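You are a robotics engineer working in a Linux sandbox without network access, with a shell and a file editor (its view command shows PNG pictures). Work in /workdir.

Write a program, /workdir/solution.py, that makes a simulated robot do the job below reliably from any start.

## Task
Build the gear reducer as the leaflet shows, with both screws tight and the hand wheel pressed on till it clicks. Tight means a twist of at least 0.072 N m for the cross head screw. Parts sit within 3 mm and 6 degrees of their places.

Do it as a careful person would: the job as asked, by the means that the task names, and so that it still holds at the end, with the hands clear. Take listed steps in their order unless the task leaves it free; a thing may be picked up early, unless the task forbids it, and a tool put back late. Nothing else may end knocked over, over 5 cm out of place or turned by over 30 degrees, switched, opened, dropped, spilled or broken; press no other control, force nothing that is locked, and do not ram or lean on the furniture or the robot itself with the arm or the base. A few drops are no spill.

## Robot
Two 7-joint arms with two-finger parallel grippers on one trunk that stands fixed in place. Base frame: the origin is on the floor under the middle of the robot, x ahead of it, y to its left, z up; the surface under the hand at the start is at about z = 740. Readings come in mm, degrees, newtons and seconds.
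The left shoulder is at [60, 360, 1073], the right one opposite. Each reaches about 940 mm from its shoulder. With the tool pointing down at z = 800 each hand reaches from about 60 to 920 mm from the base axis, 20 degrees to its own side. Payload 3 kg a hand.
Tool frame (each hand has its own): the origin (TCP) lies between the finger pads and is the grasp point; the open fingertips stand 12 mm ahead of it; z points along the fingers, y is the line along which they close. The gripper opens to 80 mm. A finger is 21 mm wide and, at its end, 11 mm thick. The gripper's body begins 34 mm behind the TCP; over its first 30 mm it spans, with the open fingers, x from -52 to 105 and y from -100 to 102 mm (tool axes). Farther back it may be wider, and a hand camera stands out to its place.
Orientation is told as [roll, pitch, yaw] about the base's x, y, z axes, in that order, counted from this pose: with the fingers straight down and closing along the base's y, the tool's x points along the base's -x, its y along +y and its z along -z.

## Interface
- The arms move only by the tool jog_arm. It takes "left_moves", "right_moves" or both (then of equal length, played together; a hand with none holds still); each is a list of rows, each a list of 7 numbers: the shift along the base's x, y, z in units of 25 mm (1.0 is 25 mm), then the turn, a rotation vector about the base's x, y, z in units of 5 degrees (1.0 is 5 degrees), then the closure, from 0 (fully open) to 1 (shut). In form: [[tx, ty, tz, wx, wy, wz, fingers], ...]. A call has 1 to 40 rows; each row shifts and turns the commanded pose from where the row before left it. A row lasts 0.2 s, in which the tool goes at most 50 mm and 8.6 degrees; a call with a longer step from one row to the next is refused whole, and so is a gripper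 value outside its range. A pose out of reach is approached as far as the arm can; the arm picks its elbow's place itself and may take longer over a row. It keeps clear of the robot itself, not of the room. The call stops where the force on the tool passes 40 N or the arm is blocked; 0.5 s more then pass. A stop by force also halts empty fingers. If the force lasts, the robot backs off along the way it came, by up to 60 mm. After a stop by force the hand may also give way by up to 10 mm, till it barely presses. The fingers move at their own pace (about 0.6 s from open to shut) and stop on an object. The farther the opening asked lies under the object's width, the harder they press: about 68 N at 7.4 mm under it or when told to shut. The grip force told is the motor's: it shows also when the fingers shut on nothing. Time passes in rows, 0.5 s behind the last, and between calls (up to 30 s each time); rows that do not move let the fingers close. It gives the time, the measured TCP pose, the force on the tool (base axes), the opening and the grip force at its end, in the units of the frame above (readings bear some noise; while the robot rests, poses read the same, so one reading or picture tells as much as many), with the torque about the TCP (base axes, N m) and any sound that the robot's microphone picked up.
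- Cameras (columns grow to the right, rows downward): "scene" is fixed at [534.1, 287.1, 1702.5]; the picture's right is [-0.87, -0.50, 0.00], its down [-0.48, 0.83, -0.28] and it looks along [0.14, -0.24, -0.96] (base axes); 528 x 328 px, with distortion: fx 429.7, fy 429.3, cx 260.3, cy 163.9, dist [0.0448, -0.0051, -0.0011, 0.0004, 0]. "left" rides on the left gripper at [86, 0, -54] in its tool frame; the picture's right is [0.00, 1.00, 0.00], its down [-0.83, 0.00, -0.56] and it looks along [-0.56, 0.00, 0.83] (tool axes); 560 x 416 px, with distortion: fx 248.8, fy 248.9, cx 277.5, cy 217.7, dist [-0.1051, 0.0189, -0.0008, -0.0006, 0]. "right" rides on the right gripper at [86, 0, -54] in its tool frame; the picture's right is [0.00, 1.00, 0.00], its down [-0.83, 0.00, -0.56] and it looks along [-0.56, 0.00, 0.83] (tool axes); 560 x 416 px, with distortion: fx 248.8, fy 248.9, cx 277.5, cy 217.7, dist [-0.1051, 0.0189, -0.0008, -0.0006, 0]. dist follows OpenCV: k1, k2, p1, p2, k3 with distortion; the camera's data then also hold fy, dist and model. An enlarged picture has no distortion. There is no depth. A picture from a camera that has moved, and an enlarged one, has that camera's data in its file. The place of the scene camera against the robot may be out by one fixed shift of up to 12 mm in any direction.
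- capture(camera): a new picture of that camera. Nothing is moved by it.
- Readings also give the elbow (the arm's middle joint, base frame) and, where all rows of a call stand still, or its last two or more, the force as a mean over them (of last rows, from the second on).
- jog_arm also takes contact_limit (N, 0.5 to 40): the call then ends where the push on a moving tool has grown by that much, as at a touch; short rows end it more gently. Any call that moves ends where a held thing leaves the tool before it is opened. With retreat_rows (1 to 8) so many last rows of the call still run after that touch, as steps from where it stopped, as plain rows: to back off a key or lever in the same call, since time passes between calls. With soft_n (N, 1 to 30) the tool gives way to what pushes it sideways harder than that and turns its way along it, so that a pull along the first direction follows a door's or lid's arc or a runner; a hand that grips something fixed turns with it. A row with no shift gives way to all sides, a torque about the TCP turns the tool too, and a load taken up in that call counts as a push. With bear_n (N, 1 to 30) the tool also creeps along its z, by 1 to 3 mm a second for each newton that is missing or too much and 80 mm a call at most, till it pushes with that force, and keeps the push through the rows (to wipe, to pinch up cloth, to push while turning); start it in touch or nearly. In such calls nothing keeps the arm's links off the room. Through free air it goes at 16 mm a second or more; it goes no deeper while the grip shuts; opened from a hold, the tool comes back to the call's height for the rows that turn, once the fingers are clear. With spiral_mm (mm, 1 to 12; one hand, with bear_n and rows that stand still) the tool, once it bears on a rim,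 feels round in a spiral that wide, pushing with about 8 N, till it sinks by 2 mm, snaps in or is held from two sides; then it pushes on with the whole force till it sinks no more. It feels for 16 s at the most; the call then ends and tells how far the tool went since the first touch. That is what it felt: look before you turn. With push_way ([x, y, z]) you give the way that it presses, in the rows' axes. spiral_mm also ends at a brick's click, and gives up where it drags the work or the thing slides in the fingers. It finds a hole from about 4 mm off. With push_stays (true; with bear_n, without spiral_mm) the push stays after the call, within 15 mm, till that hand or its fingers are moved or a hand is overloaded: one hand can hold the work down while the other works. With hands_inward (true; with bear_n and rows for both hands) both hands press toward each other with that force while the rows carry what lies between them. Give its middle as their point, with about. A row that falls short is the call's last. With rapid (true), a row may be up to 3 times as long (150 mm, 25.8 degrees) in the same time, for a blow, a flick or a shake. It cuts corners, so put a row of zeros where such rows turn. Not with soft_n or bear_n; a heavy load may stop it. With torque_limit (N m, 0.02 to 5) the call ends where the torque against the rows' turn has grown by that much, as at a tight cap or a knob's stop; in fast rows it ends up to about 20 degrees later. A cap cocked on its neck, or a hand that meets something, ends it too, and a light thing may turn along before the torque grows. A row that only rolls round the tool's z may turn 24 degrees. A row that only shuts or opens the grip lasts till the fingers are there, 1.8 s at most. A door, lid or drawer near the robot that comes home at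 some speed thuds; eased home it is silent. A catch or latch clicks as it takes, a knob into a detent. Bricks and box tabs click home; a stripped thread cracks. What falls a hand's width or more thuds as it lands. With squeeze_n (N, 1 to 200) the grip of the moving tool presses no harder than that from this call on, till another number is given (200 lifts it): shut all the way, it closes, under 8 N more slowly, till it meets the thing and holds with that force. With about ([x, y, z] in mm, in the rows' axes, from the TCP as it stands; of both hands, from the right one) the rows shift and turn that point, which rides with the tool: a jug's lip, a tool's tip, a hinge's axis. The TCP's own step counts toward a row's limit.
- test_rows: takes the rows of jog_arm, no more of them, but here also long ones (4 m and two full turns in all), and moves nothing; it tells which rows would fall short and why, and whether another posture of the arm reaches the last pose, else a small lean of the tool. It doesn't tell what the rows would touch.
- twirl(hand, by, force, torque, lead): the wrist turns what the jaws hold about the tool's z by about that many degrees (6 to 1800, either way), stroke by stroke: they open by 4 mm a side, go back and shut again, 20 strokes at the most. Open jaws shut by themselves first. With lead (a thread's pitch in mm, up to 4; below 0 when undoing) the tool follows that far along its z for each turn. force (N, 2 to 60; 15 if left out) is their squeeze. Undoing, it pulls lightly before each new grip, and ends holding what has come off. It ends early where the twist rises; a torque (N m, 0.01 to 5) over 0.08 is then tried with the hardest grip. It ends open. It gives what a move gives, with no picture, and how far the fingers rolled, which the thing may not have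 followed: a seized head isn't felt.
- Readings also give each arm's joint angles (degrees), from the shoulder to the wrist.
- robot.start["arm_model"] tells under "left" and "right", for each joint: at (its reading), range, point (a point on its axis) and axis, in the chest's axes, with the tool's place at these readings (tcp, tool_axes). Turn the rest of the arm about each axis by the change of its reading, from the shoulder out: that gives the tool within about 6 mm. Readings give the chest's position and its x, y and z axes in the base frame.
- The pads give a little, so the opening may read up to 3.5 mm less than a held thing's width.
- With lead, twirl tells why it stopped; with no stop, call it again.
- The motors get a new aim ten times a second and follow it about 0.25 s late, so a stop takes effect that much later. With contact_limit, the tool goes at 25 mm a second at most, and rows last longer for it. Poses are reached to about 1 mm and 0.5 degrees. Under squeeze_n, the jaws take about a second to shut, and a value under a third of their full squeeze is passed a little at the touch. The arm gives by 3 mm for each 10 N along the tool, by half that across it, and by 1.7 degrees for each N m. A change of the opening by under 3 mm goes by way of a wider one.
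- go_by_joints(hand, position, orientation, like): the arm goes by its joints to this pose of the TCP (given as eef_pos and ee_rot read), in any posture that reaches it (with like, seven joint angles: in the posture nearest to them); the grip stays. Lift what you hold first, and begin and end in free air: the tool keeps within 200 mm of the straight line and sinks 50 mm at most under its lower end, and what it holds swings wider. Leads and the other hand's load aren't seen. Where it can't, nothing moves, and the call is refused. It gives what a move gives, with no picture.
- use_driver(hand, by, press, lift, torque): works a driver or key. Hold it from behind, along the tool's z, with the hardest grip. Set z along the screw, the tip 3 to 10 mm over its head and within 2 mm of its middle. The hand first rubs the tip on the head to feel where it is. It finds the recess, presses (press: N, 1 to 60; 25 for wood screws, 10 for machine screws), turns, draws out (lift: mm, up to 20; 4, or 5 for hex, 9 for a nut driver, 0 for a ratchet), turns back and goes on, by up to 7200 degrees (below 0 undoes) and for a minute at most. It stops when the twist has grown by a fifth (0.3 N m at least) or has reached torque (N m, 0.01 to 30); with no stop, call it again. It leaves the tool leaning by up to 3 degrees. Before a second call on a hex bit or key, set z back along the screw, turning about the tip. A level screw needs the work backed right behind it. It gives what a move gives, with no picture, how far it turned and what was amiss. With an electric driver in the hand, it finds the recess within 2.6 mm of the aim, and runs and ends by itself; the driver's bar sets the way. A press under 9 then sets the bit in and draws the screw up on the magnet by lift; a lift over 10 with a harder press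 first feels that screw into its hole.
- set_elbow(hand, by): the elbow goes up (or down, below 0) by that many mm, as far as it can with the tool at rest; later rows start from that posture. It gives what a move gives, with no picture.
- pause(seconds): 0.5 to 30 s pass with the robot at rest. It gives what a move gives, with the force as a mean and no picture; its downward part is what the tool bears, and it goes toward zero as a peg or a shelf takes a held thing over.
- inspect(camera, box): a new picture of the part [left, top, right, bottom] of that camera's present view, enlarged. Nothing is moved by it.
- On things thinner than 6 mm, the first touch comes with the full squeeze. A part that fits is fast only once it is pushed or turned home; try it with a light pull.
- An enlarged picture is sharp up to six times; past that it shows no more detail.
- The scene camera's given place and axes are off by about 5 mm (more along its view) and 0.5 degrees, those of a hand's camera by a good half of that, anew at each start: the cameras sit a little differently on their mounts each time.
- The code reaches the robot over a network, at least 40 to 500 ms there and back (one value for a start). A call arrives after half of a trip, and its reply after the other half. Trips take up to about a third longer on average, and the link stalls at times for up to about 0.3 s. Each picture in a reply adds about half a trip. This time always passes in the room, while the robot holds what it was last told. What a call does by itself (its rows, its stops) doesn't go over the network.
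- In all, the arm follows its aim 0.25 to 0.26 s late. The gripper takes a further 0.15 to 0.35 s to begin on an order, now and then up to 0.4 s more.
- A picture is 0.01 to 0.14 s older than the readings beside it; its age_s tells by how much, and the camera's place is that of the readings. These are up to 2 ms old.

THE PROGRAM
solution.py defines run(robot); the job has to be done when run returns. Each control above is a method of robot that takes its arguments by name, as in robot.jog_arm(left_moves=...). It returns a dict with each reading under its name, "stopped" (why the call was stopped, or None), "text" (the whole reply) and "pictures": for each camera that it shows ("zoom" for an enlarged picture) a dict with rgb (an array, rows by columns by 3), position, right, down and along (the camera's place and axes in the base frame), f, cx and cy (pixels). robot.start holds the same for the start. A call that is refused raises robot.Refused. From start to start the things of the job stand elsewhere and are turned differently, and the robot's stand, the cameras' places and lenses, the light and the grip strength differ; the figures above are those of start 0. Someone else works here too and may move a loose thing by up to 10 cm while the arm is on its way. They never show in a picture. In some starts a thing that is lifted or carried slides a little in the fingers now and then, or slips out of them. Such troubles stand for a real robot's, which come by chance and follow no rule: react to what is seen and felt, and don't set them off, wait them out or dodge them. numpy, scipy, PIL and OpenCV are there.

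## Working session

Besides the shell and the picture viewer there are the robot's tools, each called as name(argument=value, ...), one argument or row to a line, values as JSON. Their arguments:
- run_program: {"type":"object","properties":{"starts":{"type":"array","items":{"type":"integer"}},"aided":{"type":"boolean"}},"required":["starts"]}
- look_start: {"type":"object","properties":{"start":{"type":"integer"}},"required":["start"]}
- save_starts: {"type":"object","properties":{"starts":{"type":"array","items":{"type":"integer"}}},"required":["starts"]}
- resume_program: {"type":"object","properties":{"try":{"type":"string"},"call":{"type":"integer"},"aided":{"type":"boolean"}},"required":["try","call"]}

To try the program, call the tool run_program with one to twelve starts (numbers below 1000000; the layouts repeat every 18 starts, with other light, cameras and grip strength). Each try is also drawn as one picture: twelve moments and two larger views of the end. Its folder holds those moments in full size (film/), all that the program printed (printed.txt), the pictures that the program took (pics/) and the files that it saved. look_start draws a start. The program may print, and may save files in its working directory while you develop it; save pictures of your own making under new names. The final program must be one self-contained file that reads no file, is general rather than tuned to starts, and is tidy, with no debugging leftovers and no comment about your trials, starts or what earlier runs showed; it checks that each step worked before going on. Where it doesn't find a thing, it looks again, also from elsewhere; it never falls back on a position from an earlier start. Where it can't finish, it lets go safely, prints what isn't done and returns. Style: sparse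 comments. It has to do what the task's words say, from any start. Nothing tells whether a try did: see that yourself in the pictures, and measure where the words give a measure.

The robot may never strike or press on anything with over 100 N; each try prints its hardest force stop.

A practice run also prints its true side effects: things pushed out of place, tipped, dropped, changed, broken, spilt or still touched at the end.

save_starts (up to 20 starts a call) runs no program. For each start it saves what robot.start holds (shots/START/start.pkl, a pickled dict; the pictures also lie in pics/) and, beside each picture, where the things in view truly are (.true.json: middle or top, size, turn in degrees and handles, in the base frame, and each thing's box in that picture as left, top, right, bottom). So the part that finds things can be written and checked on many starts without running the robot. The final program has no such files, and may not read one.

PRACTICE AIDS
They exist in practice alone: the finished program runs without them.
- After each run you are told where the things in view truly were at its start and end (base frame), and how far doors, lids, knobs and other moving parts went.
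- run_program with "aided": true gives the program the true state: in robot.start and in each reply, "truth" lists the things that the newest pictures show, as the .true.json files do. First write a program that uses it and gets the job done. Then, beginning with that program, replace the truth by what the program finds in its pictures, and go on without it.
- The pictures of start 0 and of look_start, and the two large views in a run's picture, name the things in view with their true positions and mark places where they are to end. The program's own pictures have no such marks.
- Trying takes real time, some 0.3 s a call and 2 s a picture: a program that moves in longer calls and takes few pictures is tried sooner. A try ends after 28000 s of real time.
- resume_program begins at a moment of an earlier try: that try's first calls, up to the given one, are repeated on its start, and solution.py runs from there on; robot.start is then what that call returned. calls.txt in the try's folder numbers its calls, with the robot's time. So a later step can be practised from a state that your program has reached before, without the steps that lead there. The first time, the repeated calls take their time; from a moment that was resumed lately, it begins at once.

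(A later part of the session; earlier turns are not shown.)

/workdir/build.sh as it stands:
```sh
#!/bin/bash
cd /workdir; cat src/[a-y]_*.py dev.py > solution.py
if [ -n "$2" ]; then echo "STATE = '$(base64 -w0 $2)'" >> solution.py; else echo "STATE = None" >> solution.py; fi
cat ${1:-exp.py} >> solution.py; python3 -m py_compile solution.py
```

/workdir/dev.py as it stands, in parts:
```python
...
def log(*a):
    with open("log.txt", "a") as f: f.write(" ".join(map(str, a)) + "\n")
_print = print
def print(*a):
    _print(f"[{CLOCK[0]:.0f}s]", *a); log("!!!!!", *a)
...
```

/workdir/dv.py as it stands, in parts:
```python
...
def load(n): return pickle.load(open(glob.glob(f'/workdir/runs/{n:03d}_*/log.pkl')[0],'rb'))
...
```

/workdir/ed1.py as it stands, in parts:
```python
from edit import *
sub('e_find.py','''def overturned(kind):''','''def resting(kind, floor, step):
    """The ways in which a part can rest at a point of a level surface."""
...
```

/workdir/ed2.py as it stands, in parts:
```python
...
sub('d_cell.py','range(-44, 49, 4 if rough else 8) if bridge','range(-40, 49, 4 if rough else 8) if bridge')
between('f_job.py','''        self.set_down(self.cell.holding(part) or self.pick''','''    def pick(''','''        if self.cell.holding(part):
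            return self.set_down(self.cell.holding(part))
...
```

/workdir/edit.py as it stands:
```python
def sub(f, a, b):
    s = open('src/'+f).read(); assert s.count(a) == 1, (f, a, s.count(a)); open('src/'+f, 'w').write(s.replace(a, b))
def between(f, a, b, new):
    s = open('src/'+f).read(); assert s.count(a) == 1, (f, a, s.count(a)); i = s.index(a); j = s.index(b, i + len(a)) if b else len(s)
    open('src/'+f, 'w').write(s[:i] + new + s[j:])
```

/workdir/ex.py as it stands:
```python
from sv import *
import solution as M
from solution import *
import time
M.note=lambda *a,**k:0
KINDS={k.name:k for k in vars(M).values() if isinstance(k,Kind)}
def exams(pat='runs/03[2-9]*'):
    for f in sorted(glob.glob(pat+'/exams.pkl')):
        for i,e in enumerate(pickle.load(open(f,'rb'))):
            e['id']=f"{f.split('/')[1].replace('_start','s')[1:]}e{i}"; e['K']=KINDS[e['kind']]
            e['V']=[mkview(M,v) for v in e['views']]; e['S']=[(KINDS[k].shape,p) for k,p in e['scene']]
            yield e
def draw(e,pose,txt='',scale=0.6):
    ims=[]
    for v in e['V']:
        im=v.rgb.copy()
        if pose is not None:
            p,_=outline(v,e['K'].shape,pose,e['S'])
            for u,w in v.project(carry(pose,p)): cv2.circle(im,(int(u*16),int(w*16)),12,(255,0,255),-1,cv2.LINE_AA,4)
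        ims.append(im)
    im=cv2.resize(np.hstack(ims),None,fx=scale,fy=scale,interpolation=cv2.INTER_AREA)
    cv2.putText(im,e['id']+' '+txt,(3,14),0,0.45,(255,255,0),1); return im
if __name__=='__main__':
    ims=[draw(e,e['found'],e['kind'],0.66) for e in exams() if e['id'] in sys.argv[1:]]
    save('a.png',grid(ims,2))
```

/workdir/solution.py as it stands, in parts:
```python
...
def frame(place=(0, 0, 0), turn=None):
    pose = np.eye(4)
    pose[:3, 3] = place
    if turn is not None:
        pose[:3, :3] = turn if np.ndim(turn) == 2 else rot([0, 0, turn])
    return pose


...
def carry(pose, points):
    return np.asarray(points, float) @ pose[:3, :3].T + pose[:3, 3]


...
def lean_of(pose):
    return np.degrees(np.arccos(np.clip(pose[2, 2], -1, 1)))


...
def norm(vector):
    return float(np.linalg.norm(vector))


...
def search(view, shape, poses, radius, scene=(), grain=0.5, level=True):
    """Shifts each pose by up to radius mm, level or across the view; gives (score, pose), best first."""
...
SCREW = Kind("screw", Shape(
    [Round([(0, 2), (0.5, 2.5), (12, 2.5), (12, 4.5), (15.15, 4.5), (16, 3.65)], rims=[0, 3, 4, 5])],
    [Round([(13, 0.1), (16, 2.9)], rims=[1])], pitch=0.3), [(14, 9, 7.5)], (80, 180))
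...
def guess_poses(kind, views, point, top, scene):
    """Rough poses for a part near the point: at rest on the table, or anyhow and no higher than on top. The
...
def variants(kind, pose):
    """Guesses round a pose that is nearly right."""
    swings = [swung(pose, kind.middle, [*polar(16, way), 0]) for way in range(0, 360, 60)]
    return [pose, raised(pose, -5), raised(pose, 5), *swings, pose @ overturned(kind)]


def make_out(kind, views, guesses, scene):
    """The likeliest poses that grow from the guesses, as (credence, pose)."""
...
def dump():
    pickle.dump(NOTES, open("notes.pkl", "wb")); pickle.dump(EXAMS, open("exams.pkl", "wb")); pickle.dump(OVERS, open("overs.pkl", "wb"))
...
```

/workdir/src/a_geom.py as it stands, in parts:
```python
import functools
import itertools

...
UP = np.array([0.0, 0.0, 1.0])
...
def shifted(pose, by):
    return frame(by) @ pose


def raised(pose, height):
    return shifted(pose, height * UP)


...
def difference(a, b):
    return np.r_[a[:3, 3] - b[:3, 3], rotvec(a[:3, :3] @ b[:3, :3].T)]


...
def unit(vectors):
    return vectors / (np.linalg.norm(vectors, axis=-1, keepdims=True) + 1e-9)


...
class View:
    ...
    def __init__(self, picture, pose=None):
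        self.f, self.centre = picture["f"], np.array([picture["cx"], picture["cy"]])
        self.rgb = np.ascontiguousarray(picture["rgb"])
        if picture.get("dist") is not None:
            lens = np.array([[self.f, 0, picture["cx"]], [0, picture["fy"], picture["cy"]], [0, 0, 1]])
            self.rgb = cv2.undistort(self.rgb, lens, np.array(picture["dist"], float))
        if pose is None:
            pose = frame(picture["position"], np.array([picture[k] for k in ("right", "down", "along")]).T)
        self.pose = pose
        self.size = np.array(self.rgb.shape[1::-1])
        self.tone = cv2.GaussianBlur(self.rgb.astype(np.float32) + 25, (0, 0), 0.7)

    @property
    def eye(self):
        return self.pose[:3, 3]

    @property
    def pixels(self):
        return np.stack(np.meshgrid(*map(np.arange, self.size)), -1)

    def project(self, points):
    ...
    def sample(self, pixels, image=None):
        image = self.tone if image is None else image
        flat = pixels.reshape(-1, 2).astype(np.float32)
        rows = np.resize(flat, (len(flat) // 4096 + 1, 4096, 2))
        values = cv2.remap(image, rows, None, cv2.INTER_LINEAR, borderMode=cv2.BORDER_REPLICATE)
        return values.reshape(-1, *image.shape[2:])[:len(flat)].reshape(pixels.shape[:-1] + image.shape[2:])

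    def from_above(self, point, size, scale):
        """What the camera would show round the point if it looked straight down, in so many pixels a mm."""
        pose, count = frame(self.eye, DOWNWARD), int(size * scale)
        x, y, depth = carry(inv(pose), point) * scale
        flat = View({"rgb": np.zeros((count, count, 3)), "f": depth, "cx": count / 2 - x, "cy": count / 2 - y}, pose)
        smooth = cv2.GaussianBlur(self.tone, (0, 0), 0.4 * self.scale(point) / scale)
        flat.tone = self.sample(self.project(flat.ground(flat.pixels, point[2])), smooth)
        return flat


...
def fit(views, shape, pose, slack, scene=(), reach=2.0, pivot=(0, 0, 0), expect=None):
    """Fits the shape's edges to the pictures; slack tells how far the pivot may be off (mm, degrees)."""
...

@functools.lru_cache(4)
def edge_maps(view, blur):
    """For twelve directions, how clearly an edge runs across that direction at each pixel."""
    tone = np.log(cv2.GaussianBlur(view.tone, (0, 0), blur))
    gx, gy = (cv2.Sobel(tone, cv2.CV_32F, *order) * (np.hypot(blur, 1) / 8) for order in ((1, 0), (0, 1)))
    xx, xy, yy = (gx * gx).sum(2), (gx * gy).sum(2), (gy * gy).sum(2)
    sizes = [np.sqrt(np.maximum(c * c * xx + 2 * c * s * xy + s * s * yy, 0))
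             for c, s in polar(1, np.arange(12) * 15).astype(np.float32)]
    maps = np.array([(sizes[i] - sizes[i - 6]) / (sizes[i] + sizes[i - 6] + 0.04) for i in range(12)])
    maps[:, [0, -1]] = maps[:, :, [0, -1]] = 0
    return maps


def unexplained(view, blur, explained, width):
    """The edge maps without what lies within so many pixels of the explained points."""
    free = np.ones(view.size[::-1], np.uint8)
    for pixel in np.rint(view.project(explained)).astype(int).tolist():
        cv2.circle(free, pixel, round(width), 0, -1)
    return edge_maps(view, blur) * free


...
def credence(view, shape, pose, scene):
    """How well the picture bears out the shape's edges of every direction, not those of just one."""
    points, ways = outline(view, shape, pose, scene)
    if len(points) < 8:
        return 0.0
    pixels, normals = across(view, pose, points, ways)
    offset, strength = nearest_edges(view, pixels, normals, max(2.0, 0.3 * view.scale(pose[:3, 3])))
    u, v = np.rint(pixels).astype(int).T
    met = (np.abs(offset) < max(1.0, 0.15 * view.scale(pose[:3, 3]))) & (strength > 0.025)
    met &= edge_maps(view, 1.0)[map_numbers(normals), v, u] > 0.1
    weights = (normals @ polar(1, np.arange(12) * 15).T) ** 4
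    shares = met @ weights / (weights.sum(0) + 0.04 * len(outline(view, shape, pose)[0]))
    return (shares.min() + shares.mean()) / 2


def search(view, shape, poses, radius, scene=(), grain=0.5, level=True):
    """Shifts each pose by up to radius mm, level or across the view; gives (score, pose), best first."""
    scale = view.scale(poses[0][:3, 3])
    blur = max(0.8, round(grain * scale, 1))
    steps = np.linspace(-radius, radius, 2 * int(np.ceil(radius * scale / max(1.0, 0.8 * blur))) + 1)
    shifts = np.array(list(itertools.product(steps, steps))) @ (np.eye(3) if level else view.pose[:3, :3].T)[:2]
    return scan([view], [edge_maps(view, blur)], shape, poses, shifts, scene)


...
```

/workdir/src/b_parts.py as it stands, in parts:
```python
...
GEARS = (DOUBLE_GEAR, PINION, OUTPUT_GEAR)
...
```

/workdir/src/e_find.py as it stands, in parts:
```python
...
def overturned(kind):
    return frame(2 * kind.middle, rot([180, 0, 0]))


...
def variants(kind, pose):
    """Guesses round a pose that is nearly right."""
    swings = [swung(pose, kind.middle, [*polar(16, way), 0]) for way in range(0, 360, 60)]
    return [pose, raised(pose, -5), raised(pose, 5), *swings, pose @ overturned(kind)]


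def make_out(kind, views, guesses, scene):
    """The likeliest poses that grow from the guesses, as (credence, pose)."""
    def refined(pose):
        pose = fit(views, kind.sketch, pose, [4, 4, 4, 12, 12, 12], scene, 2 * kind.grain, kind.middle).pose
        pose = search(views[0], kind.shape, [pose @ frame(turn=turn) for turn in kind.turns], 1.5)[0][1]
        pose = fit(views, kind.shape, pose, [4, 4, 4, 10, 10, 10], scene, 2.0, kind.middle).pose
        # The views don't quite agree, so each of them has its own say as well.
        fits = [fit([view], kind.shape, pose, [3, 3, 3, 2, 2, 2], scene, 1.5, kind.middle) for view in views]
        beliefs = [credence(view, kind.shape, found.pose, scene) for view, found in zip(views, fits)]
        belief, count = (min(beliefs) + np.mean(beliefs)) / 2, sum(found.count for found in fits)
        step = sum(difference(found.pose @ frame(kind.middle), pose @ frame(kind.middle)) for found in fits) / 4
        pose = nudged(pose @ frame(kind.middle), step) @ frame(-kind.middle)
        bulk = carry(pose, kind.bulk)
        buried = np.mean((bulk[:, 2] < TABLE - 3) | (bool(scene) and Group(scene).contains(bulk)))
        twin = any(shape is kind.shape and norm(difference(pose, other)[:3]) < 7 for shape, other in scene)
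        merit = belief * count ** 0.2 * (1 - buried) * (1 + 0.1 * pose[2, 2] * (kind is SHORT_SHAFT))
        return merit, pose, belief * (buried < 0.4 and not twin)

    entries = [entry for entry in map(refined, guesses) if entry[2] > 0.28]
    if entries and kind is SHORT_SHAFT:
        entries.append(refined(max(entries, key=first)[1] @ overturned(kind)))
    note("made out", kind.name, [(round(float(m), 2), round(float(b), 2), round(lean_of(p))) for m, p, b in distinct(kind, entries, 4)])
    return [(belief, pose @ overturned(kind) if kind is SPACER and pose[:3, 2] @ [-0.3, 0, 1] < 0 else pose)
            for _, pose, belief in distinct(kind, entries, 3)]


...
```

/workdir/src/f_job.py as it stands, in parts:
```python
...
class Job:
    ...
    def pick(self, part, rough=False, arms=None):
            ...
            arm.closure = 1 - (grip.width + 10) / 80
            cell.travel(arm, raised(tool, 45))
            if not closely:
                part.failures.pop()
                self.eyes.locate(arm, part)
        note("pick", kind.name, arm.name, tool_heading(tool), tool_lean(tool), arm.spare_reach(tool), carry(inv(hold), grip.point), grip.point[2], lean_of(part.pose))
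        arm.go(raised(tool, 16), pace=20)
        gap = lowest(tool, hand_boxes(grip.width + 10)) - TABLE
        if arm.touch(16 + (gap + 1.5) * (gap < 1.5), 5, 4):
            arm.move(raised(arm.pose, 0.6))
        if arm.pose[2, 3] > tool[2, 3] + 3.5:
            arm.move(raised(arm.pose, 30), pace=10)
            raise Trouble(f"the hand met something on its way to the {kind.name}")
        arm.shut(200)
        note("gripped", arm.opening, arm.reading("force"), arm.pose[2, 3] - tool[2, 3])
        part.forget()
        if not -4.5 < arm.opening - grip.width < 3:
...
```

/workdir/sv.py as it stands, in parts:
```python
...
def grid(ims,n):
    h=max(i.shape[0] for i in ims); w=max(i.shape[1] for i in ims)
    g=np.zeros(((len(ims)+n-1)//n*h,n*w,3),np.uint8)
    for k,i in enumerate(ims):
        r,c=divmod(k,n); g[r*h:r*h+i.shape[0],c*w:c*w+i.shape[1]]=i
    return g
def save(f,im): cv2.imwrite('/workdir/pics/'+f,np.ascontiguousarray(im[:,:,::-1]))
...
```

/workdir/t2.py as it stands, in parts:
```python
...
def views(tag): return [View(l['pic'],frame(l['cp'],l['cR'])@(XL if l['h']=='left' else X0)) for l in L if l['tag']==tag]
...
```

View /workdir/pics/a.png

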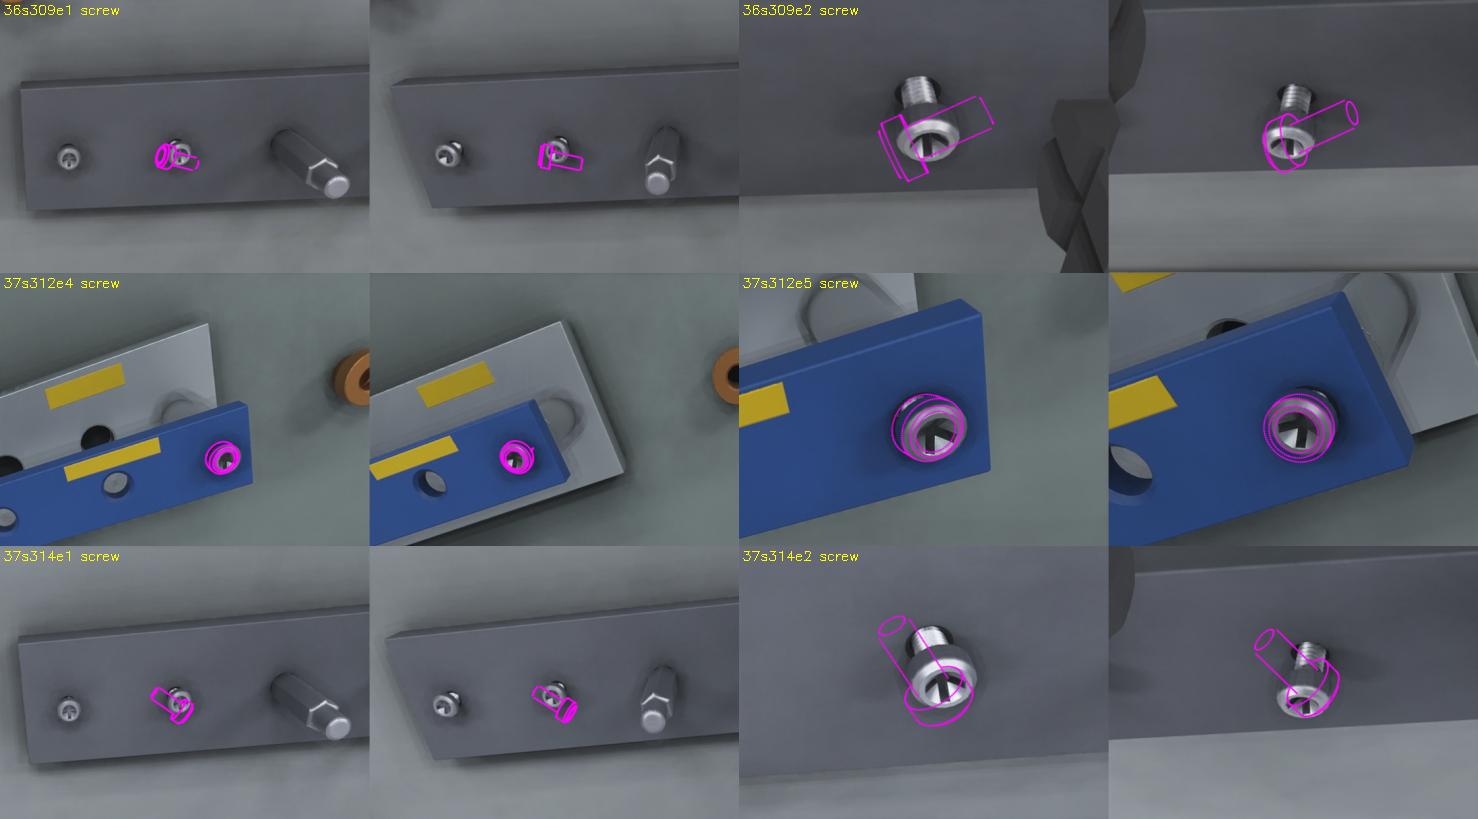

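```bash
cd /workdir && cat t29.py; cat t45.py | head -30; cat sv.py; python3 - <<'E'
from ex import *
import collections
c=collections.Counter()
for e in exams('runs/03[2-9]*'): c[e['kind'], e['hunches'] is None, bool(e['truth'])]+=1
for k in sorted(c): M._print(k,c[k])
E
```

```text
from cases import *
LOG=[]; M.note=lambda *a,**k:LOG.append(a)
only=sys.argv[2:]
for n,c in enumerate(cases()):
    if c['true'] is None or (only and not any(o==c['id'] or o==c['kind'] for o in only)) or (int(sys.argv[1])<2 and n%2!=int(sys.argv[1])): continue
    K=c['K']; t0=time.time(); LOG.clear(); F=make_out(K,c['V'],guesses(c),c['S']); t1=time.time()
    if F and F[0][0]<0.6 or not F: F=make_out(K,c['V'],variants(K,F[0][1] if F else guesses(c)[0]),c['S'])
    f=F[0][1] if F else None; p,t=c['true']
    ok=F and norm(carry(f,K.middle)-p)<5 and abs(lean_of(f)-t)<10
    M._print(c['id'],'ok ' if ok else 'BAD',K.name,round(t),F and ((carry(f,K.middle)-p).round(1).tolist(),round(lean_of(f))),*[l[-1] for l in LOG],f'{t1-t0:.0f}+{time.time()-t1:.0f}s',flush=True)
from ex import *
want='32s4e12 32s6e14 32s6e15 34s206e0 35s304e1 35s304e2 35s304e12 35s304e13 35s304e14 35s304e15 35s304e16 35s304e138'.split()
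ims=[]
for e in exams('runs/03[2-5]*'):
    if e['id'] not in want: continue
    close=e['V'][0].scale(e['point'])>6; t0=time.time()
    F=loose_screw(e['V'],e['point'],10 if close else 38,e['S'])
    M._print(e['id'],[(round(s,2),carry(p,SCREW.middle).round(),round(lean_of(p))) for s,p in F],f'{time.time()-t0:.1f}')
    if close and F:
        pose=shifted(F[0][1],[2,-3,0]); mid=carry(pose,SCREW.middle)
        floor=np.array([*mid[:2],carry(pose,SCREW.cloud)[:,2].min()])
        for v in e['V']:
            s,p=max(glinting([v],SCREW.shape,[swung(pose,SCREW.middle,t*UP) for t in range(-12,13,3)],floor,8,e['S']+[(Hand(19),v.pose@inv(MOUNT))]),key=first,default=(0,None))
            M._print('   locate',round(s,2),difference(p,F[0][1]).round(1))
    if e['id'] in ('35s304e12','35s304e14','35s304e16'):
        h=[p for k,p in e['scene'] if k=='holder'][0]; ims.append(draw(dict(e,K=HOLDER,S=[]),h,'',0.8))
save('a.png',grid(ims,2))
import pickle,glob,numpy as np,cv2,sys
sys.path.insert(0,'/workdir')
np.set_printoptions(precision=2,suppress=True,linewidth=180)
def mkview(M,d):
    return M.View(dict(f=d['f'],cx=d['centre'][0],cy=d['centre'][1],rgb=d['rgb']),d['pose'])
def surveys():
    for f in sorted(glob.glob('/workdir/runs/024_*/survey.pkl')):
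        d=pickle.load(open(f,'rb')); t={}
        for x in d['truth']: t[(x['name'],round(x['centre'][0]),round(x['centre'][1]))]=x
        d['truth']=list(t.values()); yield int(f.split('start')[1].split('/')[0]),d
def grid(ims,n):
    h=max(i.shape[0] for i in ims); w=max(i.shape[1] for i in ims)
    g=np.zeros(((len(ims)+n-1)//n*h,n*w,3),np.uint8)
    for k,i in enumerate(ims):
        r,c=divmod(k,n); g[r*h:r*h+i.shape[0],c*w:c*w+i.shape[1]]=i
    return g
def save(f,im): cv2.imwrite('/workdir/pics/'+f,np.ascontiguousarray(im[:,:,::-1]))
import json,os
def more_surveys(M):
    for s,run in ((0,'036_start306'),(1,'036_start307'),(11,'033_start209'),(13,'035_start301'),(15,'035_start303'),(17,'035_start305')):
        views=[]
        for f in sorted(glob.glob(f'/workdir/runs/{run}/pics/*t.json'))[2:5]:
            j=json.load(open(f)); j=j.get('camera',j); j['rgb']=cv2.imread(f[:-4]+'png')[:,:,::-1]
            v=M.View(j); views.append(dict(rgb=v.rgb,f=v.f,centre=v.centre,pose=v.pose,tool=v.pose@np.linalg.inv(M.MOUNT),opening=80.))
        t={}
        for cam in ('scene','left','right'):
            d=json.load(open(f'/workdir/shots/{s}/pics/000_{cam}.true.json')); d=d.get('things',d)
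            for x in d: t[(x['name'],round(x['centre'][0]),round(x['centre'][1]))]=x
        yield s,dict(views=views,truth=list(t.values()))
def all_surveys(M): return sorted([*surveys(),*more_surveys(M)],key=lambda e:e[0]%18)
('bridge', False, False) 15
('bridge', False, True) 35
('bridge', True, False) 8
('bridge', True, True) 1
('bush', False, False) 1
('bush', False, True) 11
('double gear', False, True) 3
('hand wheel', False, False) 1
('hand wheel', False, True) 3
('input shaft', False, True) 4
('output gear', False, False) 1
('output gear', False, True) 2
('pinion', False, False) 1
('pinion', False, True) 3
('pinion', True, True) 1
('screw', False, False) 98
('screw', False, True) 107
('screw', True, False) 43
('screw', True, True) 84
('short shaft', False, True) 6
('spacer', False, True) 7
```

```bash
cd /workdir && cat cases.py
```

```text
from ex import *
import os
O=pickle.load(open('oracle.pkl','rb'))
ks=[BUSH,SPACER,SCREW,SHORT_SHAFT,INPUT_SHAFT,WHEEL,PINION,OUTPUT_GEAR]
def cases():
    for n,e in enumerate(exams('runs/03[2-4]*')):
        if e['id'] in('32s6e10','32s6e11','32s6e12','32s6e13'): continue
        c=dict(e); c['key']='g'+e['id']; c['true']=None
        if e.get('stray'): c['true']=(np.array(e['stray']['centre']),e['stray']['tilt'])
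        elif e['id'].startswith('33') and e['found'] is not None: c['true']=(carry(e['found'],e['K'].middle),lean_of(e['found']))
        elif e['id'] in('34s206e0','34s206e11'): c['true']=(np.array([662,395,748.]),0)
        yield c
        if e['id'] in O:
            for K in (ks[n%8],ks[(n+3)%8]):
                c=dict(e); c.update(key=f'n{e["id"]}{K.name}',K=K,S=e['S']+[(e['K'].shape,O[e['id']])],true=None,hunches=[],scene=e['scene']+[(e['kind'],O[e['id']])]); yield c
def guesses(c):
    cf=f'cache/{c["key"]}.pkl'
    if not os.path.exists(cf):
        G=[search(v,c['K'].sketch,c['hunches'],2,c['S'])[0][1] for v in c['V'] if c['hunches']]+guess_poses(c['K'],c['V'],c['point'],c['top'],c['S']); pickle.dump(G,open(cf,'wb'))
    return pickle.load(open(cf,'rb'))
def fits(c):
    cf=f'cache/f{c["key"]}.pkl'
    if not os.path.exists(cf):
        kind,views,scene=c['K'],c['V'],c['S']; out=[]
        for pose in guesses(c):
            rough = fit(views, kind.sketch, pose, [4, 4, 4, 12, 12, 12], scene, 2 * kind.grain, kind.middle)
            pose = search(views[0], kind.shape, [rough.pose @ frame(turn=turn) for turn in kind.turns], 1.5)[0][1]
            pose = fit(views, kind.shape, pose, [4, 4, 4, 10, 10, 10], scene, 2.0, kind.middle).pose
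            F = [fit([view], kind.shape, pose, [3, 3, 3, 2, 2, 2], scene, 1.5, kind.middle) for view in views]
            out.append((pose,[(f.pose,f.support,f.count) for f in F]))
        pickle.dump(out,open(cf,'wb'))
    return pickle.load(open(cf,'rb'))
if __name__=='__main__':
    for n,c in enumerate(cases()):
        if n%2==int(sys.argv[1]): t0=time.time(); fits(c); M._print(c['key'],f'{time.time()-t0:.0f}',flush=True)
```

```bash
cd /workdir && cp solution.py old_solution.py && cat > t50.py <<'E'
from ex import *
import os, collections
def cases():
    prev=None; neg=collections.Counter(); seen=collections.Counter()
    for e in exams('runs/03[24-9]*'):
        K=e['K']; known=[carry(p,K.middle) for k,p in e['scene'] if k==e['kind']]
        T=[t for t in e['truth'] if norm(np.subtract(t['centre'],e['point'])[:2])<38 and not any(norm(m-t['centre'])<8 for m in known)]
        e['close']=e['hunches'] is None
        if K is SCREW and e['id'].startswith('35s304'): T=[t for t in T if t['centre'][2]<800]
        e['true']=(np.array(T[0]['centre']),T[0]['tilt']) if T else None
        if e['close']: e['from']=prev if prev is not None and norm(carry(prev,K.middle)-e['point'])<1 else frame(e['point']-K.middle)
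        else: prev=e['found']
        if e['id'] in('32s6e10','32s6e11','32s6e12','32s6e13'): continue
        key=(e['id'].split('e')[0],e['close'],None if not T else tuple(T[0]['centre'])); seen[key]+=1
        if seen[key]>(3 if T else 5): continue
        yield e
def guesses(e):
    if e['close']: return variants(e['K'],e['from'])
    cf=f'cache/h{e["id"]}.pkl'
    if not os.path.exists(cf):
        G=[search(v,e['K'].sketch,e['hunches'],2,e['S'])[0][1] for v in e['V'] if e['hunches']]+guess_poses(e['K'],e['V'],e['point'],e['top'],e['S']); pickle.dump(G,open(cf,'wb'))
    return pickle.load(open(cf,'rb'))
def verdict(e,pose):
    if pose is None: return 'none'
    if e['true'] is None: return 'FALSE'
    p,t=e['true']; return 'ok' if norm(carry(pose,e['K'].middle)-p)<5.5 and abs(lean_of(pose)-t)<12 else 'BAD'
if __name__=='__main__':
    tag,part=sys.argv[1],int(sys.argv[2]); only=sys.argv[3:]; R={}
    for n,e in enumerate(cases()):
        if (part<2 and n%2!=part) or (only and not any(o in (e['id'],e['kind']) for o in only)): continue
        G=guesses(e); t0=time.time(); F=make_out(e['K'],e['V'],G,e['S'])
        R[e['id']]=dict(kind=e['kind'],close=e['close'],true=e['true'],F=[(b,verdict(e,p),round(lean_of(p))) for b,p in F],t=time.time()-t0,poses=[p for b,p in F])
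        pickle.dump(R,open(f'cache/r{tag}{part}.pkl','wb'))
E
python3 -c "
from t50 import *
c=collections.Counter((e['kind'],e['close'],e['true'] is not None) for e in cases()); M._print(sum(c.values()),c)"
export OMP_NUM_THREADS=1; nohup python3 t50.py old 0 > o1.txt 2>&1 & 
OMP_NUM_THREADS=1 nohup python3 t50.py old 1 > o2.txt 2>&1 &
sleep 3
```

```text
200 Counter({('screw', False, True): 40, ('screw', True, True): 39, ('bridge', False, True): 27, ('screw', False, False): 23, ('screw', True, False): 20, ('bush', False, True): 11, ('spacer', False, True): 7, ('short shaft', False, True): 6, ('bridge', False, False): 5, ('bridge', True, False): 5, ('input shaft', False, True): 4, ('double gear', False, True): 3, ('pinion', False, True): 3, ('hand wheel', False, True): 3, ('output gear', False, True): 2, ('pinion', True, True): 1, ('bridge', True, True): 1})
```

```bash
cd /workdir && grep -n "edge_maps" src/*.py dev.py | cut -c1-150 && python3 - <<'E'
from edit import *
sub('a_geom.py','import functools\n','import copy\nimport functools\n')
sub('a_geom.py','''(0, 0), 0.7)

    @property
    def eye(self):''','''(0, 0), 0.7)
        self.edge_maps = functools.lru_cache(3)(functools.partial(edge_maps, self.tone))

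    def moved(self, by):
        twin = copy.copy(self)
        twin.pose = shifted(self.pose, by)
        return twin

    @property
    def eye(self):''')
sub('a_geom.py','flat.tone = self.sample(','flat.tone[:] = self.sample(')
sub('a_geom.py','''@functools.lru_cache(4)
def edge_maps(view, blur):''','''def edge_maps(tone, blur):''')
sub('a_geom.py','np.log(cv2.GaussianBlur(view.tone, (0, 0), blur))','np.log(cv2.GaussianBlur(tone, (0, 0), blur))')
sub('a_geom.py','return edge_maps(view, blur) * free','return view.edge_maps(blur) * free')
sub('a_geom.py','met &= edge_maps(view, 1.0)[','met &= view.edge_maps(1.0)[')
sub('a_geom.py','[edge_maps(view, blur)]','[view.edge_maps(blur)]')
sub('e_find.py','''def make_out(kind, views, guesses, scene):
    """The likeliest poses that grow from the guesses, as (credence, pose)."""
    def refined(pose):
        pose = fit(views, kind.sketch, pose, [4, 4, 4, 12, 12, 12], scene, 2 * kind.grain, kind.middle).pose
        pose = search(views[0], kind.shape, [pose @ frame(turn=turn) for turn in kind.turns], 1.5)[0][1]
        pose = fit(views, kind.shape, pose, [4, 4, 4, 10, 10, 10], scene, 2.0, kind.middle).pose
        # The views don't quite agree, so each of them has its own say as well.
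        fits = [fit([view], kind.shape, pose, [3, 3, 3, 2, 2, 2], scene, 1.5, kind.middle) for view in views]
        beliefs = [credence(view, kind.shape, found.pose, scene) for view, found in zip(views, fits)]
''','''def reconciled(views, kind, pose, scene):
    """The views don't quite agree. Looks for the part near the pose in each; gives the pose that suits both
    best, and the views as they would have to be shifted for it."""
    middle = carry(pose, kind.middle)
    seen = [carry(search(view, kind.sketch, [pose], 3, scene, level=False)[0][1], kind.middle) for view in views]
    ways = [unit(point - view.eye) for view, point in zip(views, seen)]
    asides = [np.eye(3) - np.outer(way, way) for way in ways]
    step = np.linalg.solve(sum(asides) + np.eye(3) / 30, sum(a @ (point - middle) for a, point in zip(asides, seen)))
    return shifted(pose, step), [view.moved(a @ (middle + step - point)) for view, a, point in zip(views, asides, seen)]


def make_out(kind, views, guesses, scene):
    """The likeliest poses that grow from the guesses, as (credence, pose)."""
    def refined(pose):
        pose, pair = reconciled(views, kind, pose, scene)
        pose = fit(pair, kind.sketch, pose, [4, 4, 4, 12, 12, 12], scene, 2 * kind.grain, kind.middle).pose
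        pose = search(pair[0], kind.shape, [pose @ frame(turn=turn) for turn in kind.turns], 1.5)[0][1]
        pose = fit(pair, kind.shape, pose, [4, 4, 4, 10, 10, 10], scene, 2 * min(kind.grain, 1), kind.middle).pose
        fits = [fit([view], kind.shape, pose, [3, 3, 3, 2, 2, 2], scene, 1.5, kind.middle) for view in pair]
        beliefs = [credence(view, kind.shape, found.pose, scene) for view, found in zip(pair, fits)]
''')
sub('e_find.py','''    return [pose, raised(pose, -5), raised(pose, 5), *swings, pose @ overturned(kind)]''','''    uprights = [frame(carry(pose, kind.middle) - kind.middle + rise * UP) for rise in (-5, 0, 5) if kind is SCREW]
    return [pose, raised(pose, -5), raised(pose, 5), *swings, pose @ overturned(kind), *uprights]''')
E
./build.sh exp0.py; cat > rep50.py <<'E'
import pickle,sys,glob,numpy as np,collections
def load(tag):
    R={}
    for f in glob.glob(f'cache/r{tag}[012].pkl'): R.update(pickle.load(open(f,'rb')))
    return R
Rs=[load(t) for t in sys.argv[1:]]
ids=[i for i in Rs[0] if all(i in R for R in Rs)]
for t,R in zip(sys.argv[1:],Rs):
    c=collections.defaultdict(list)
    for i in ids:
        r=R[i]; F=r['F']; grp='screw' if r['kind']=='screw' else 'other'
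        if r['true'] is not None and grp=='screw' and r['true'][1] in (78,79): grp='lying'
        c[grp,'close' if r['close'] else 'wide',F[0][1] if F else 'none+' if r['true'] is not None else 'none-'].append(F[0][0] if F else 0)
    print(t,len(ids),f'{np.mean([R[i]["t"] for i in ids]):.1f}s')
    for k in sorted(c): print('  ',k,len(c[k]),np.percentile(c[k],[0,20,50,80,100]).round(2))
if len(Rs)>1:
  for i in ids:
    v=[(R[i]['F'][0][1] if R[i]['F'] else 'none') for R in Rs]; r=Rs[-1][i]
    if r['true'] is not None and not (r['kind']=='screw' and r['true'][1] in(78,79)) and (v[-1]!='ok' or r['F'][0][0]<0.55): print(i,r['kind'],r['close'],r['true'][1],*[[(round(float(b),2),w,l) for b,w,l in R[i]['F'][:2]] for R in Rs])
E
sleep 420; python3 rep50.py old; cat o1.txt o2.txt
```

```text
src/a_geom.py:366:def edge_maps(view, blur):
src/a_geom.py:383:    return edge_maps(view, blur) * free
src/a_geom.py:399:    met &= edge_maps(view, 1.0)[map_numbers(normals), v, u] > 0.1
src/a_geom.py:411:    return scan([view], [edge_maps(view, blur)], shape, poses, shifts, scene)
old 54 11.5s
   ('lying', 'wide', 'BAD') 1 [0.35 0.35 0.35 0.35 0.35]
   ('other', 'wide', 'none-') 2 [0. 0. 0. 0. 0.]
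   ('other', 'wide', 'ok') 39 [0.46 0.56 0.68 0.73 0.78]
   ('screw', 'wide', 'BAD') 1 [0.4 0.4 0.4 0.4 0.4]
   ('screw', 'wide', 'FALSE') 1 [0.34 0.34 0.34 0.34 0.34]
   ('screw', 'wide', 'none-') 4 [0. 0. 0. 0. 0.]
   ('screw', 'wide', 'ok') 6 [0.34 0.48 0.6  0.75 0.77]
Traceback (most recent call last):
  File "/workdir/t50.py", line 31, in <module>
    G=guesses(e); t0=time.time(); F=make_out(e['K'],e['V'],G,e['S'])
                                    ~~~~~~~~^^^^^^^^^^^^^^^^^^^^^^^^
  File "/workdir/solution.py", line 1428, in make_out
    def make_out(kind, views, guesses, scene):
                                      ^^^^^^^^
  File "/workdir/solution.py", line 1414, in refined
    return [pose, raised(pose, -5), raised(pose, 5), *swings, pose @ overturned(kind), *uprights]
                      ^^^^^^^^
IndexError: list index out of range
```

```bash
cd /workdir && cat o1.txt o2.txt | tail -30; sed -n 1410,1416p old_solution.py; ps aux | grep t50 | head
```

```text
Traceback (most recent call last):
  File "/workdir/t50.py", line 31, in <module>
    G=guesses(e); t0=time.time(); F=make_out(e['K'],e['V'],G,e['S'])
                                    ~~~~~~~~^^^^^^^^^^^^^^^^^^^^^^^^
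  File "/workdir/solution.py", line 1428, in make_out
    def make_out(kind, views, guesses, scene):
                                      ^^^^^^^^
  File "/workdir/solution.py", line 1414, in refined
    return [pose, raised(pose, -5), raised(pose, 5), *swings, pose @ overturned(kind), *uprights]
                      ^^^^^^^^
IndexError: list index out of range
def make_out(kind, views, guesses, scene):
    """The likeliest poses that grow from the guesses, as (credence, pose)."""
    def refined(pose):
        pose = fit(views, kind.sketch, pose, [4, 4, 4, 12, 12, 12], scene, 2 * kind.grain, kind.middle).pose
        pose = search(views[0], kind.shape, [pose @ frame(turn=turn) for turn in kind.turns], 1.5)[0][1]
        pose = fit(views, kind.shape, pose, [4, 4, 4, 10, 10, 10], scene, 2.0, kind.middle).pose
        # The views don't quite agree, so each of them has its own say as well.
agent     5283  0.0  0.0   4320  2612 ?        S    20:56   0:00 grep t50
```

```bash
cd /workdir && sed -i "s/        if e\['id'\] in('32s6e10'/        if not e['V'] or e['id'] in('32s6e10'/" t50.py && sed -i '1i import sys\nif len(sys.argv)>1 and sys.argv[1]=="old":\n    import old_solution; sys.modules["solution"]=old_solution' t50.py && kill 5229; sed -i "s/tag,part=sys.argv\[1\],int(sys.argv\[2\]); only=sys.argv\[3:\]; R={}/tag,part=sys.argv[1],int(sys.argv[2]); only=sys.argv[3:]; R={}; import rep50; done=rep50.load(tag); part+=0; out=f'cache\/r{tag}_{os.getpid()}.pkl'/; s/if (part<2 and n%2!=part) or/if e['id'] in done or (part<2 and n%2!=part) or/; s/open(f'cache\/r{tag}{part}.pkl','wb')/open(out,'wb')/" t50.py && mv cache/rold0.pkl cache/rold_0.pkl; mv cache/rold1.pkl cache/rold_1.pkl; python3 - <<'E'
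s=open('/workdir/rep50.py').read().replace("r{tag}[012].pkl","r{tag}_*.pkl")
a,b=s.split("Rs=[load",1); b="Rs=[load"+b
open('/workdir/rep50.py','w').write(a+"if __name__=='__main__':\n"+"".join("  "+l+"\n" for l in b.splitlines()))
E
export OMP_NUM_THREADS=1; nohup sh -c "python3 t50.py old 0 screw; python3 t50.py new 0 screw" > o1.txt 2>&1 & 
OMP_NUM_THREADS=1 nohup sh -c "python3 t50.py old 1 screw; python3 t50.py new 1 screw" > o2.txt 2>&1 &
sleep 560; python3 rep50.py old; cat o1.txt o2.txt
```

```text
old 155 7.3s
   ('lying', 'close', 'BAD') 2 [0.38 0.39 0.41 0.43 0.44]
   ('lying', 'close', 'none+') 1 [0. 0. 0. 0. 0.]
   ('lying', 'close', 'ok') 9 [0.36 0.36 0.42 0.57 0.65]
   ('lying', 'wide', 'BAD') 10 [0.29 0.34 0.36 0.41 0.43]
   ('lying', 'wide', 'ok') 4 [0.31 0.34 0.4  0.42 0.43]
   ('other', 'wide', 'none-') 2 [0. 0. 0. 0. 0.]
   ('other', 'wide', 'ok') 39 [0.46 0.56 0.68 0.73 0.78]
   ('screw', 'close', 'BAD') 3 [0.3  0.35 0.42 0.43 0.44]
   ('screw', 'close', 'FALSE') 9 [0.28 0.33 0.36 0.38 0.44]
   ('screw', 'close', 'none+') 6 [0. 0. 0. 0. 0.]
   ('screw', 'close', 'none-') 11 [0. 0. 0. 0. 0.]
   ('screw', 'close', 'ok') 13 [0.35 0.45 0.7  0.75 0.78]
   ('screw', 'wide', 'BAD') 5 [0.33 0.36 0.4  0.42 0.46]
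   ('screw', 'wide', 'FALSE') 7 [0.32 0.35 0.4  0.54 0.61]
   ('screw', 'wide', 'none-') 16 [0. 0. 0. 0. 0.]
   ('screw', 'wide', 'ok') 18 [0.34 0.53 0.62 0.69 0.77]
```

```bash
cd /workdir && sleep 500; python3 rep50.py old new; cat o1.txt o2.txt
```

```text
old 122 5.1s
   ('lying', 'close', 'BAD') 2 [0.38 0.39 0.41 0.43 0.44]
   ('lying', 'close', 'none+') 1 [0. 0. 0. 0. 0.]
   ('lying', 'close', 'ok') 9 [0.36 0.36 0.42 0.57 0.65]
   ('lying', 'wide', 'BAD') 10 [0.29 0.34 0.36 0.41 0.43]
   ('lying', 'wide', 'ok') 4 [0.31 0.34 0.4  0.42 0.43]
   ('screw', 'close', 'BAD') 4 [0.3  0.33 0.38 0.43 0.44]
   ('screw', 'close', 'FALSE') 9 [0.28 0.33 0.36 0.38 0.44]
   ('screw', 'close', 'none+') 8 [0. 0. 0. 0. 0.]
   ('screw', 'close', 'none-') 11 [0. 0. 0. 0. 0.]
   ('screw', 'close', 'ok') 15 [0.35 0.52 0.7  0.75 0.78]
   ('screw', 'wide', 'BAD') 6 [0.33 0.37 0.39 0.41 0.46]
   ('screw', 'wide', 'FALSE') 7 [0.32 0.35 0.4  0.54 0.61]
   ('screw', 'wide', 'none-') 16 [0. 0. 0. 0. 0.]
   ('screw', 'wide', 'ok') 20 [0.34 0.54 0.62 0.67 0.77]
new 122 6.3s
   ('lying', 'close', 'BAD') 3 [0.3  0.33 0.36 0.38 0.39]
   ('lying', 'close', 'ok') 9 [0.44 0.51 0.55 0.61 0.64]
   ('lying', 'wide', 'BAD') 9 [0.29 0.34 0.38 0.41 0.42]
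   ('lying', 'wide', 'ok') 5 [0.28 0.34 0.38 0.39 0.4 ]
   ('screw', 'close', 'FALSE') 14 [0.28 0.32 0.34 0.41 0.52]
   ('screw', 'close', 'none-') 6 [0. 0. 0. 0. 0.]
   ('screw', 'close', 'ok') 27 [0.59 0.71 0.74 0.76 0.79]
   ('screw', 'wide', 'BAD') 4 [0.42 0.42 0.43 0.45 0.47]
   ('screw', 'wide', 'FALSE') 8 [0.3  0.33 0.44 0.55 0.56]
   ('screw', 'wide', 'none-') 15 [0. 0. 0. 0. 0.]
   ('screw', 'wide', 'ok') 22 [0.54 0.59 0.63 0.71 0.77]
34s206e0 screw False 0 [(0.4, 'BAD', 23), (0.31, 'BAD', 168)] [(0.47, 'BAD', 15), (0.31, 'BAD', 167)]
34s206e11 screw False 0 [(0.34, 'ok', 6), (0.29, 'BAD', 161)] [(0.43, 'BAD', 13), (0.34, 'BAD', 172)]
36s307e4 screw False 0 [(0.54, 'ok', 5), (0.34, 'BAD', 34)] [(0.55, 'ok', 8), (0.35, 'BAD', 38)]
36s309e7 screw False 0 [(0.46, 'BAD', 19), (0.35, 'BAD', 49)] [(0.42, 'BAD', 14), (0.37, 'BAD', 150)]
37s306e2 screw False 0 [(0.45, 'ok', 5), (0.33, 'BAD', 36)] [(0.54, 'ok', 0), (0.39, 'BAD', 31)]
37s311e2 screw False 0 [(0.33, 'BAD', 17), (0.29, 'BAD', 171)] [(0.42, 'BAD', 21), (0.38, 'BAD', 164)]
```

```bash
cd /workdir && export OMP_NUM_THREADS=1; nohup sh -c "python3 t50.py new 0; python3 t50.py old 0" > o1.txt 2>&1 & 
cd /workdir; OMP_NUM_THREADS=1 nohup sh -c "python3 t50.py new 1; python3 t50.py old 1" > o2.txt 2>&1 &
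cd /workdir; OMP_NUM_THREADS=1 python3 - <<'E'
from t50 import *
import rep50
R=rep50.load('new'); ims=[]
for e in cases():
    r=R.get(e['id'])
    if r and r['F'] and r['F'][0][1]=='FALSE' and r['F'][0][0]>0.42: ims.append(draw(e,r['poses'][0],f"{r['F'][0]}",0.6))
save('a.png',grid(ims,2))
E
```

```text
(no output)
```

View /workdir/pics/a.png

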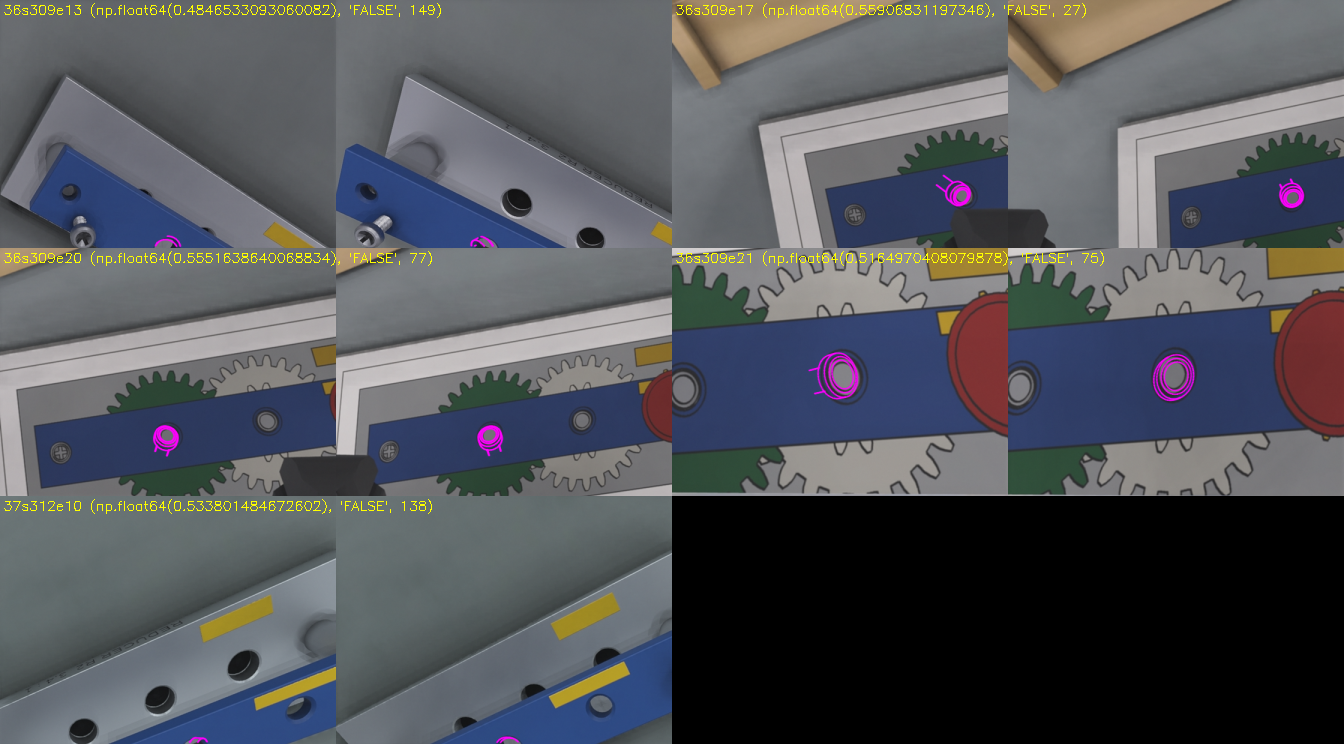

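```bash
cd /workdir && sleep 480; python3 rep50.py old new | grep -v "screw\|lying"; cat o1.txt o2.txt; ps aux | grep -c t50
```

```text
old 163 7.1s
   ('other', 'wide', 'none-') 2 [0. 0. 0. 0. 0.]
   ('other', 'wide', 'ok') 39 [0.46 0.56 0.68 0.73 0.78]
new 163 8.4s
   ('other', 'wide', 'none-') 2 [0. 0. 0. 0. 0.]
   ('other', 'wide', 'ok') 39 [0.38 0.55 0.68 0.73 0.78]
32s4e6 short shaft False 0 [(0.46, 'ok', 1), (0.48, 'BAD', 179)] [(0.52, 'ok', 0), (0.55, 'BAD', 180)]
32s5e3 short shaft False 1 [(0.54, 'ok', 1), (0.57, 'BAD', 179)] [(0.54, 'ok', 1), (0.57, 'BAD', 179)]
32s6e2 input shaft False 90 [(0.54, 'ok', 90), (0.34, 'BAD', 94)] [(0.54, 'ok', 90), (0.49, 'ok', 94)]
32s6e4 short shaft False 90 [(0.51, 'ok', 91), (0.51, 'ok', 90)] [(0.53, 'ok', 89), (0.51, 'ok', 91)]
32s6e6 double gear False 0 [(0.7, 'ok', 0)] [(0.38, 'ok', 1)]
32s4e3 input shaft False 90 [(0.53, 'ok', 91), (0.31, 'ok', 90)] [(0.53, 'ok', 91), (0.32, 'ok', 90)]
32s5e4 short shaft False 0 [(0.54, 'ok', 0), (0.57, 'BAD', 180)] [(0.54, 'ok', 0), (0.57, 'BAD', 180)]
32s5e10 double gear False 125 [(0.52, 'ok', 125)] [(0.51, 'ok', 126)]
5
```

```bash
cd /workdir && OMP_NUM_THREADS=1 python3 - <<'E'
from t50 import *
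import rep50
M._print([(k.name,round(k.grain,2)) for k in KINDS.values()])
R=rep50.load('new'); O=rep50.load('old'); ims=[]
for e in cases():
    if e['id']=='32s6e6':
        ims=[draw(e,R[e['id']]['poses'][0],'new',0.7),draw(e,O[e['id']]['poses'][0],'old',0.7)]
        M._print(difference(R[e['id']]['poses'][0],O[e['id']]['poses'][0]))
save('a.png',grid(ims,2))
E
```

```text
[('base', np.float64(2.5)), ('holder', np.float64(2.5)), ('bridge rest', np.float64(2.5)), ('bush', np.float64(1.18)), ('input shaft', np.float64(1.43)), ('short shaft', np.float64(1.43)), ('spacer', np.float64(1.06)), ('double gear', np.float64(2.5)), ('pinion', np.float64(2.15)), ('output gear', np.float64(2.5)), ('bridge', np.float64(2.5)), ('screw', np.float64(0.83)), ('hand wheel', np.float64(1.57))]
[-0.24  0.48 -3.   -0.22 -0.37  0.01]
```

View /workdir/pics/a.png

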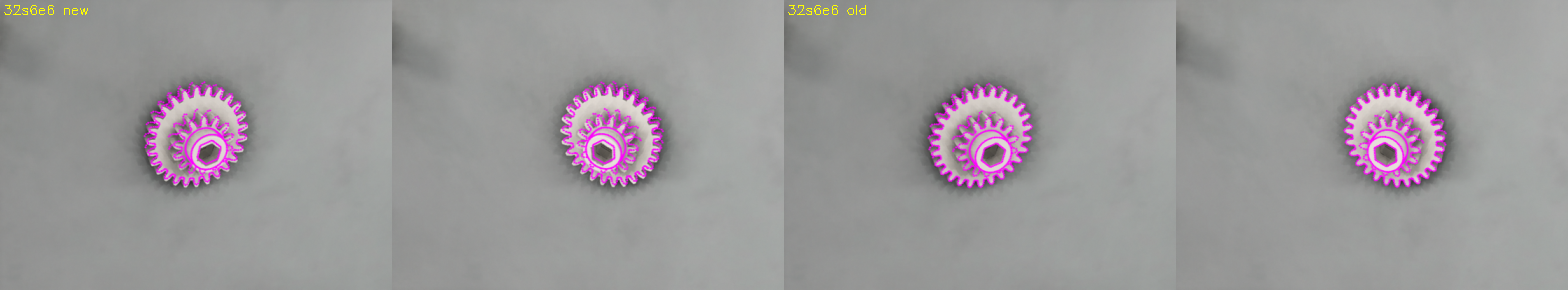

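```bash
cd /workdir && python3 - <<'E'
from edit import *
sub('e_find.py','pose, pair = reconciled(views, kind, pose, scene)\n','pose, pair = (pose, views) if kind in GEARS else reconciled(views, kind, pose, scene)\n')
sub('f_job.py','(gap < 1.5), 5, 4):','(gap < 1.5), 5, 3):')
E
sleep 200; python3 rep50.py old new | grep -v "screw\|lying"; cat o1.txt o2.txt; ps aux | grep -c t50
```

```text
old 165 7.1s
   ('other', 'close', 'none-') 1 [0. 0. 0. 0. 0.]
   ('other', 'wide', 'none-') 3 [0. 0. 0. 0. 0.]
   ('other', 'wide', 'ok') 39 [0.46 0.56 0.68 0.73 0.78]
new 165 8.4s
   ('other', 'close', 'none-') 1 [0. 0. 0. 0. 0.]
   ('other', 'wide', 'none-') 3 [0. 0. 0. 0. 0.]
   ('other', 'wide', 'ok') 39 [0.38 0.55 0.68 0.73 0.78]
32s4e6 short shaft False 0 [(0.46, 'ok', 1), (0.48, 'BAD', 179)] [(0.52, 'ok', 0), (0.55, 'BAD', 180)]
32s5e3 short shaft False 1 [(0.54, 'ok', 1), (0.57, 'BAD', 179)] [(0.54, 'ok', 1), (0.57, 'BAD', 179)]
32s6e2 input shaft False 90 [(0.54, 'ok', 90), (0.34, 'BAD', 94)] [(0.54, 'ok', 90), (0.49, 'ok', 94)]
32s6e4 short shaft False 90 [(0.51, 'ok', 91), (0.51, 'ok', 90)] [(0.53, 'ok', 89), (0.51, 'ok', 91)]
32s6e6 double gear False 0 [(0.7, 'ok', 0)] [(0.38, 'ok', 1)]
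32s4e3 input shaft False 90 [(0.53, 'ok', 91), (0.31, 'ok', 90)] [(0.53, 'ok', 91), (0.32, 'ok', 90)]
32s5e4 short shaft False 0 [(0.54, 'ok', 0), (0.57, 'BAD', 180)] [(0.54, 'ok', 0), (0.57, 'BAD', 180)]
32s5e10 double gear False 125 [(0.52, 'ok', 125)] [(0.51, 'ok', 126)]
4
```

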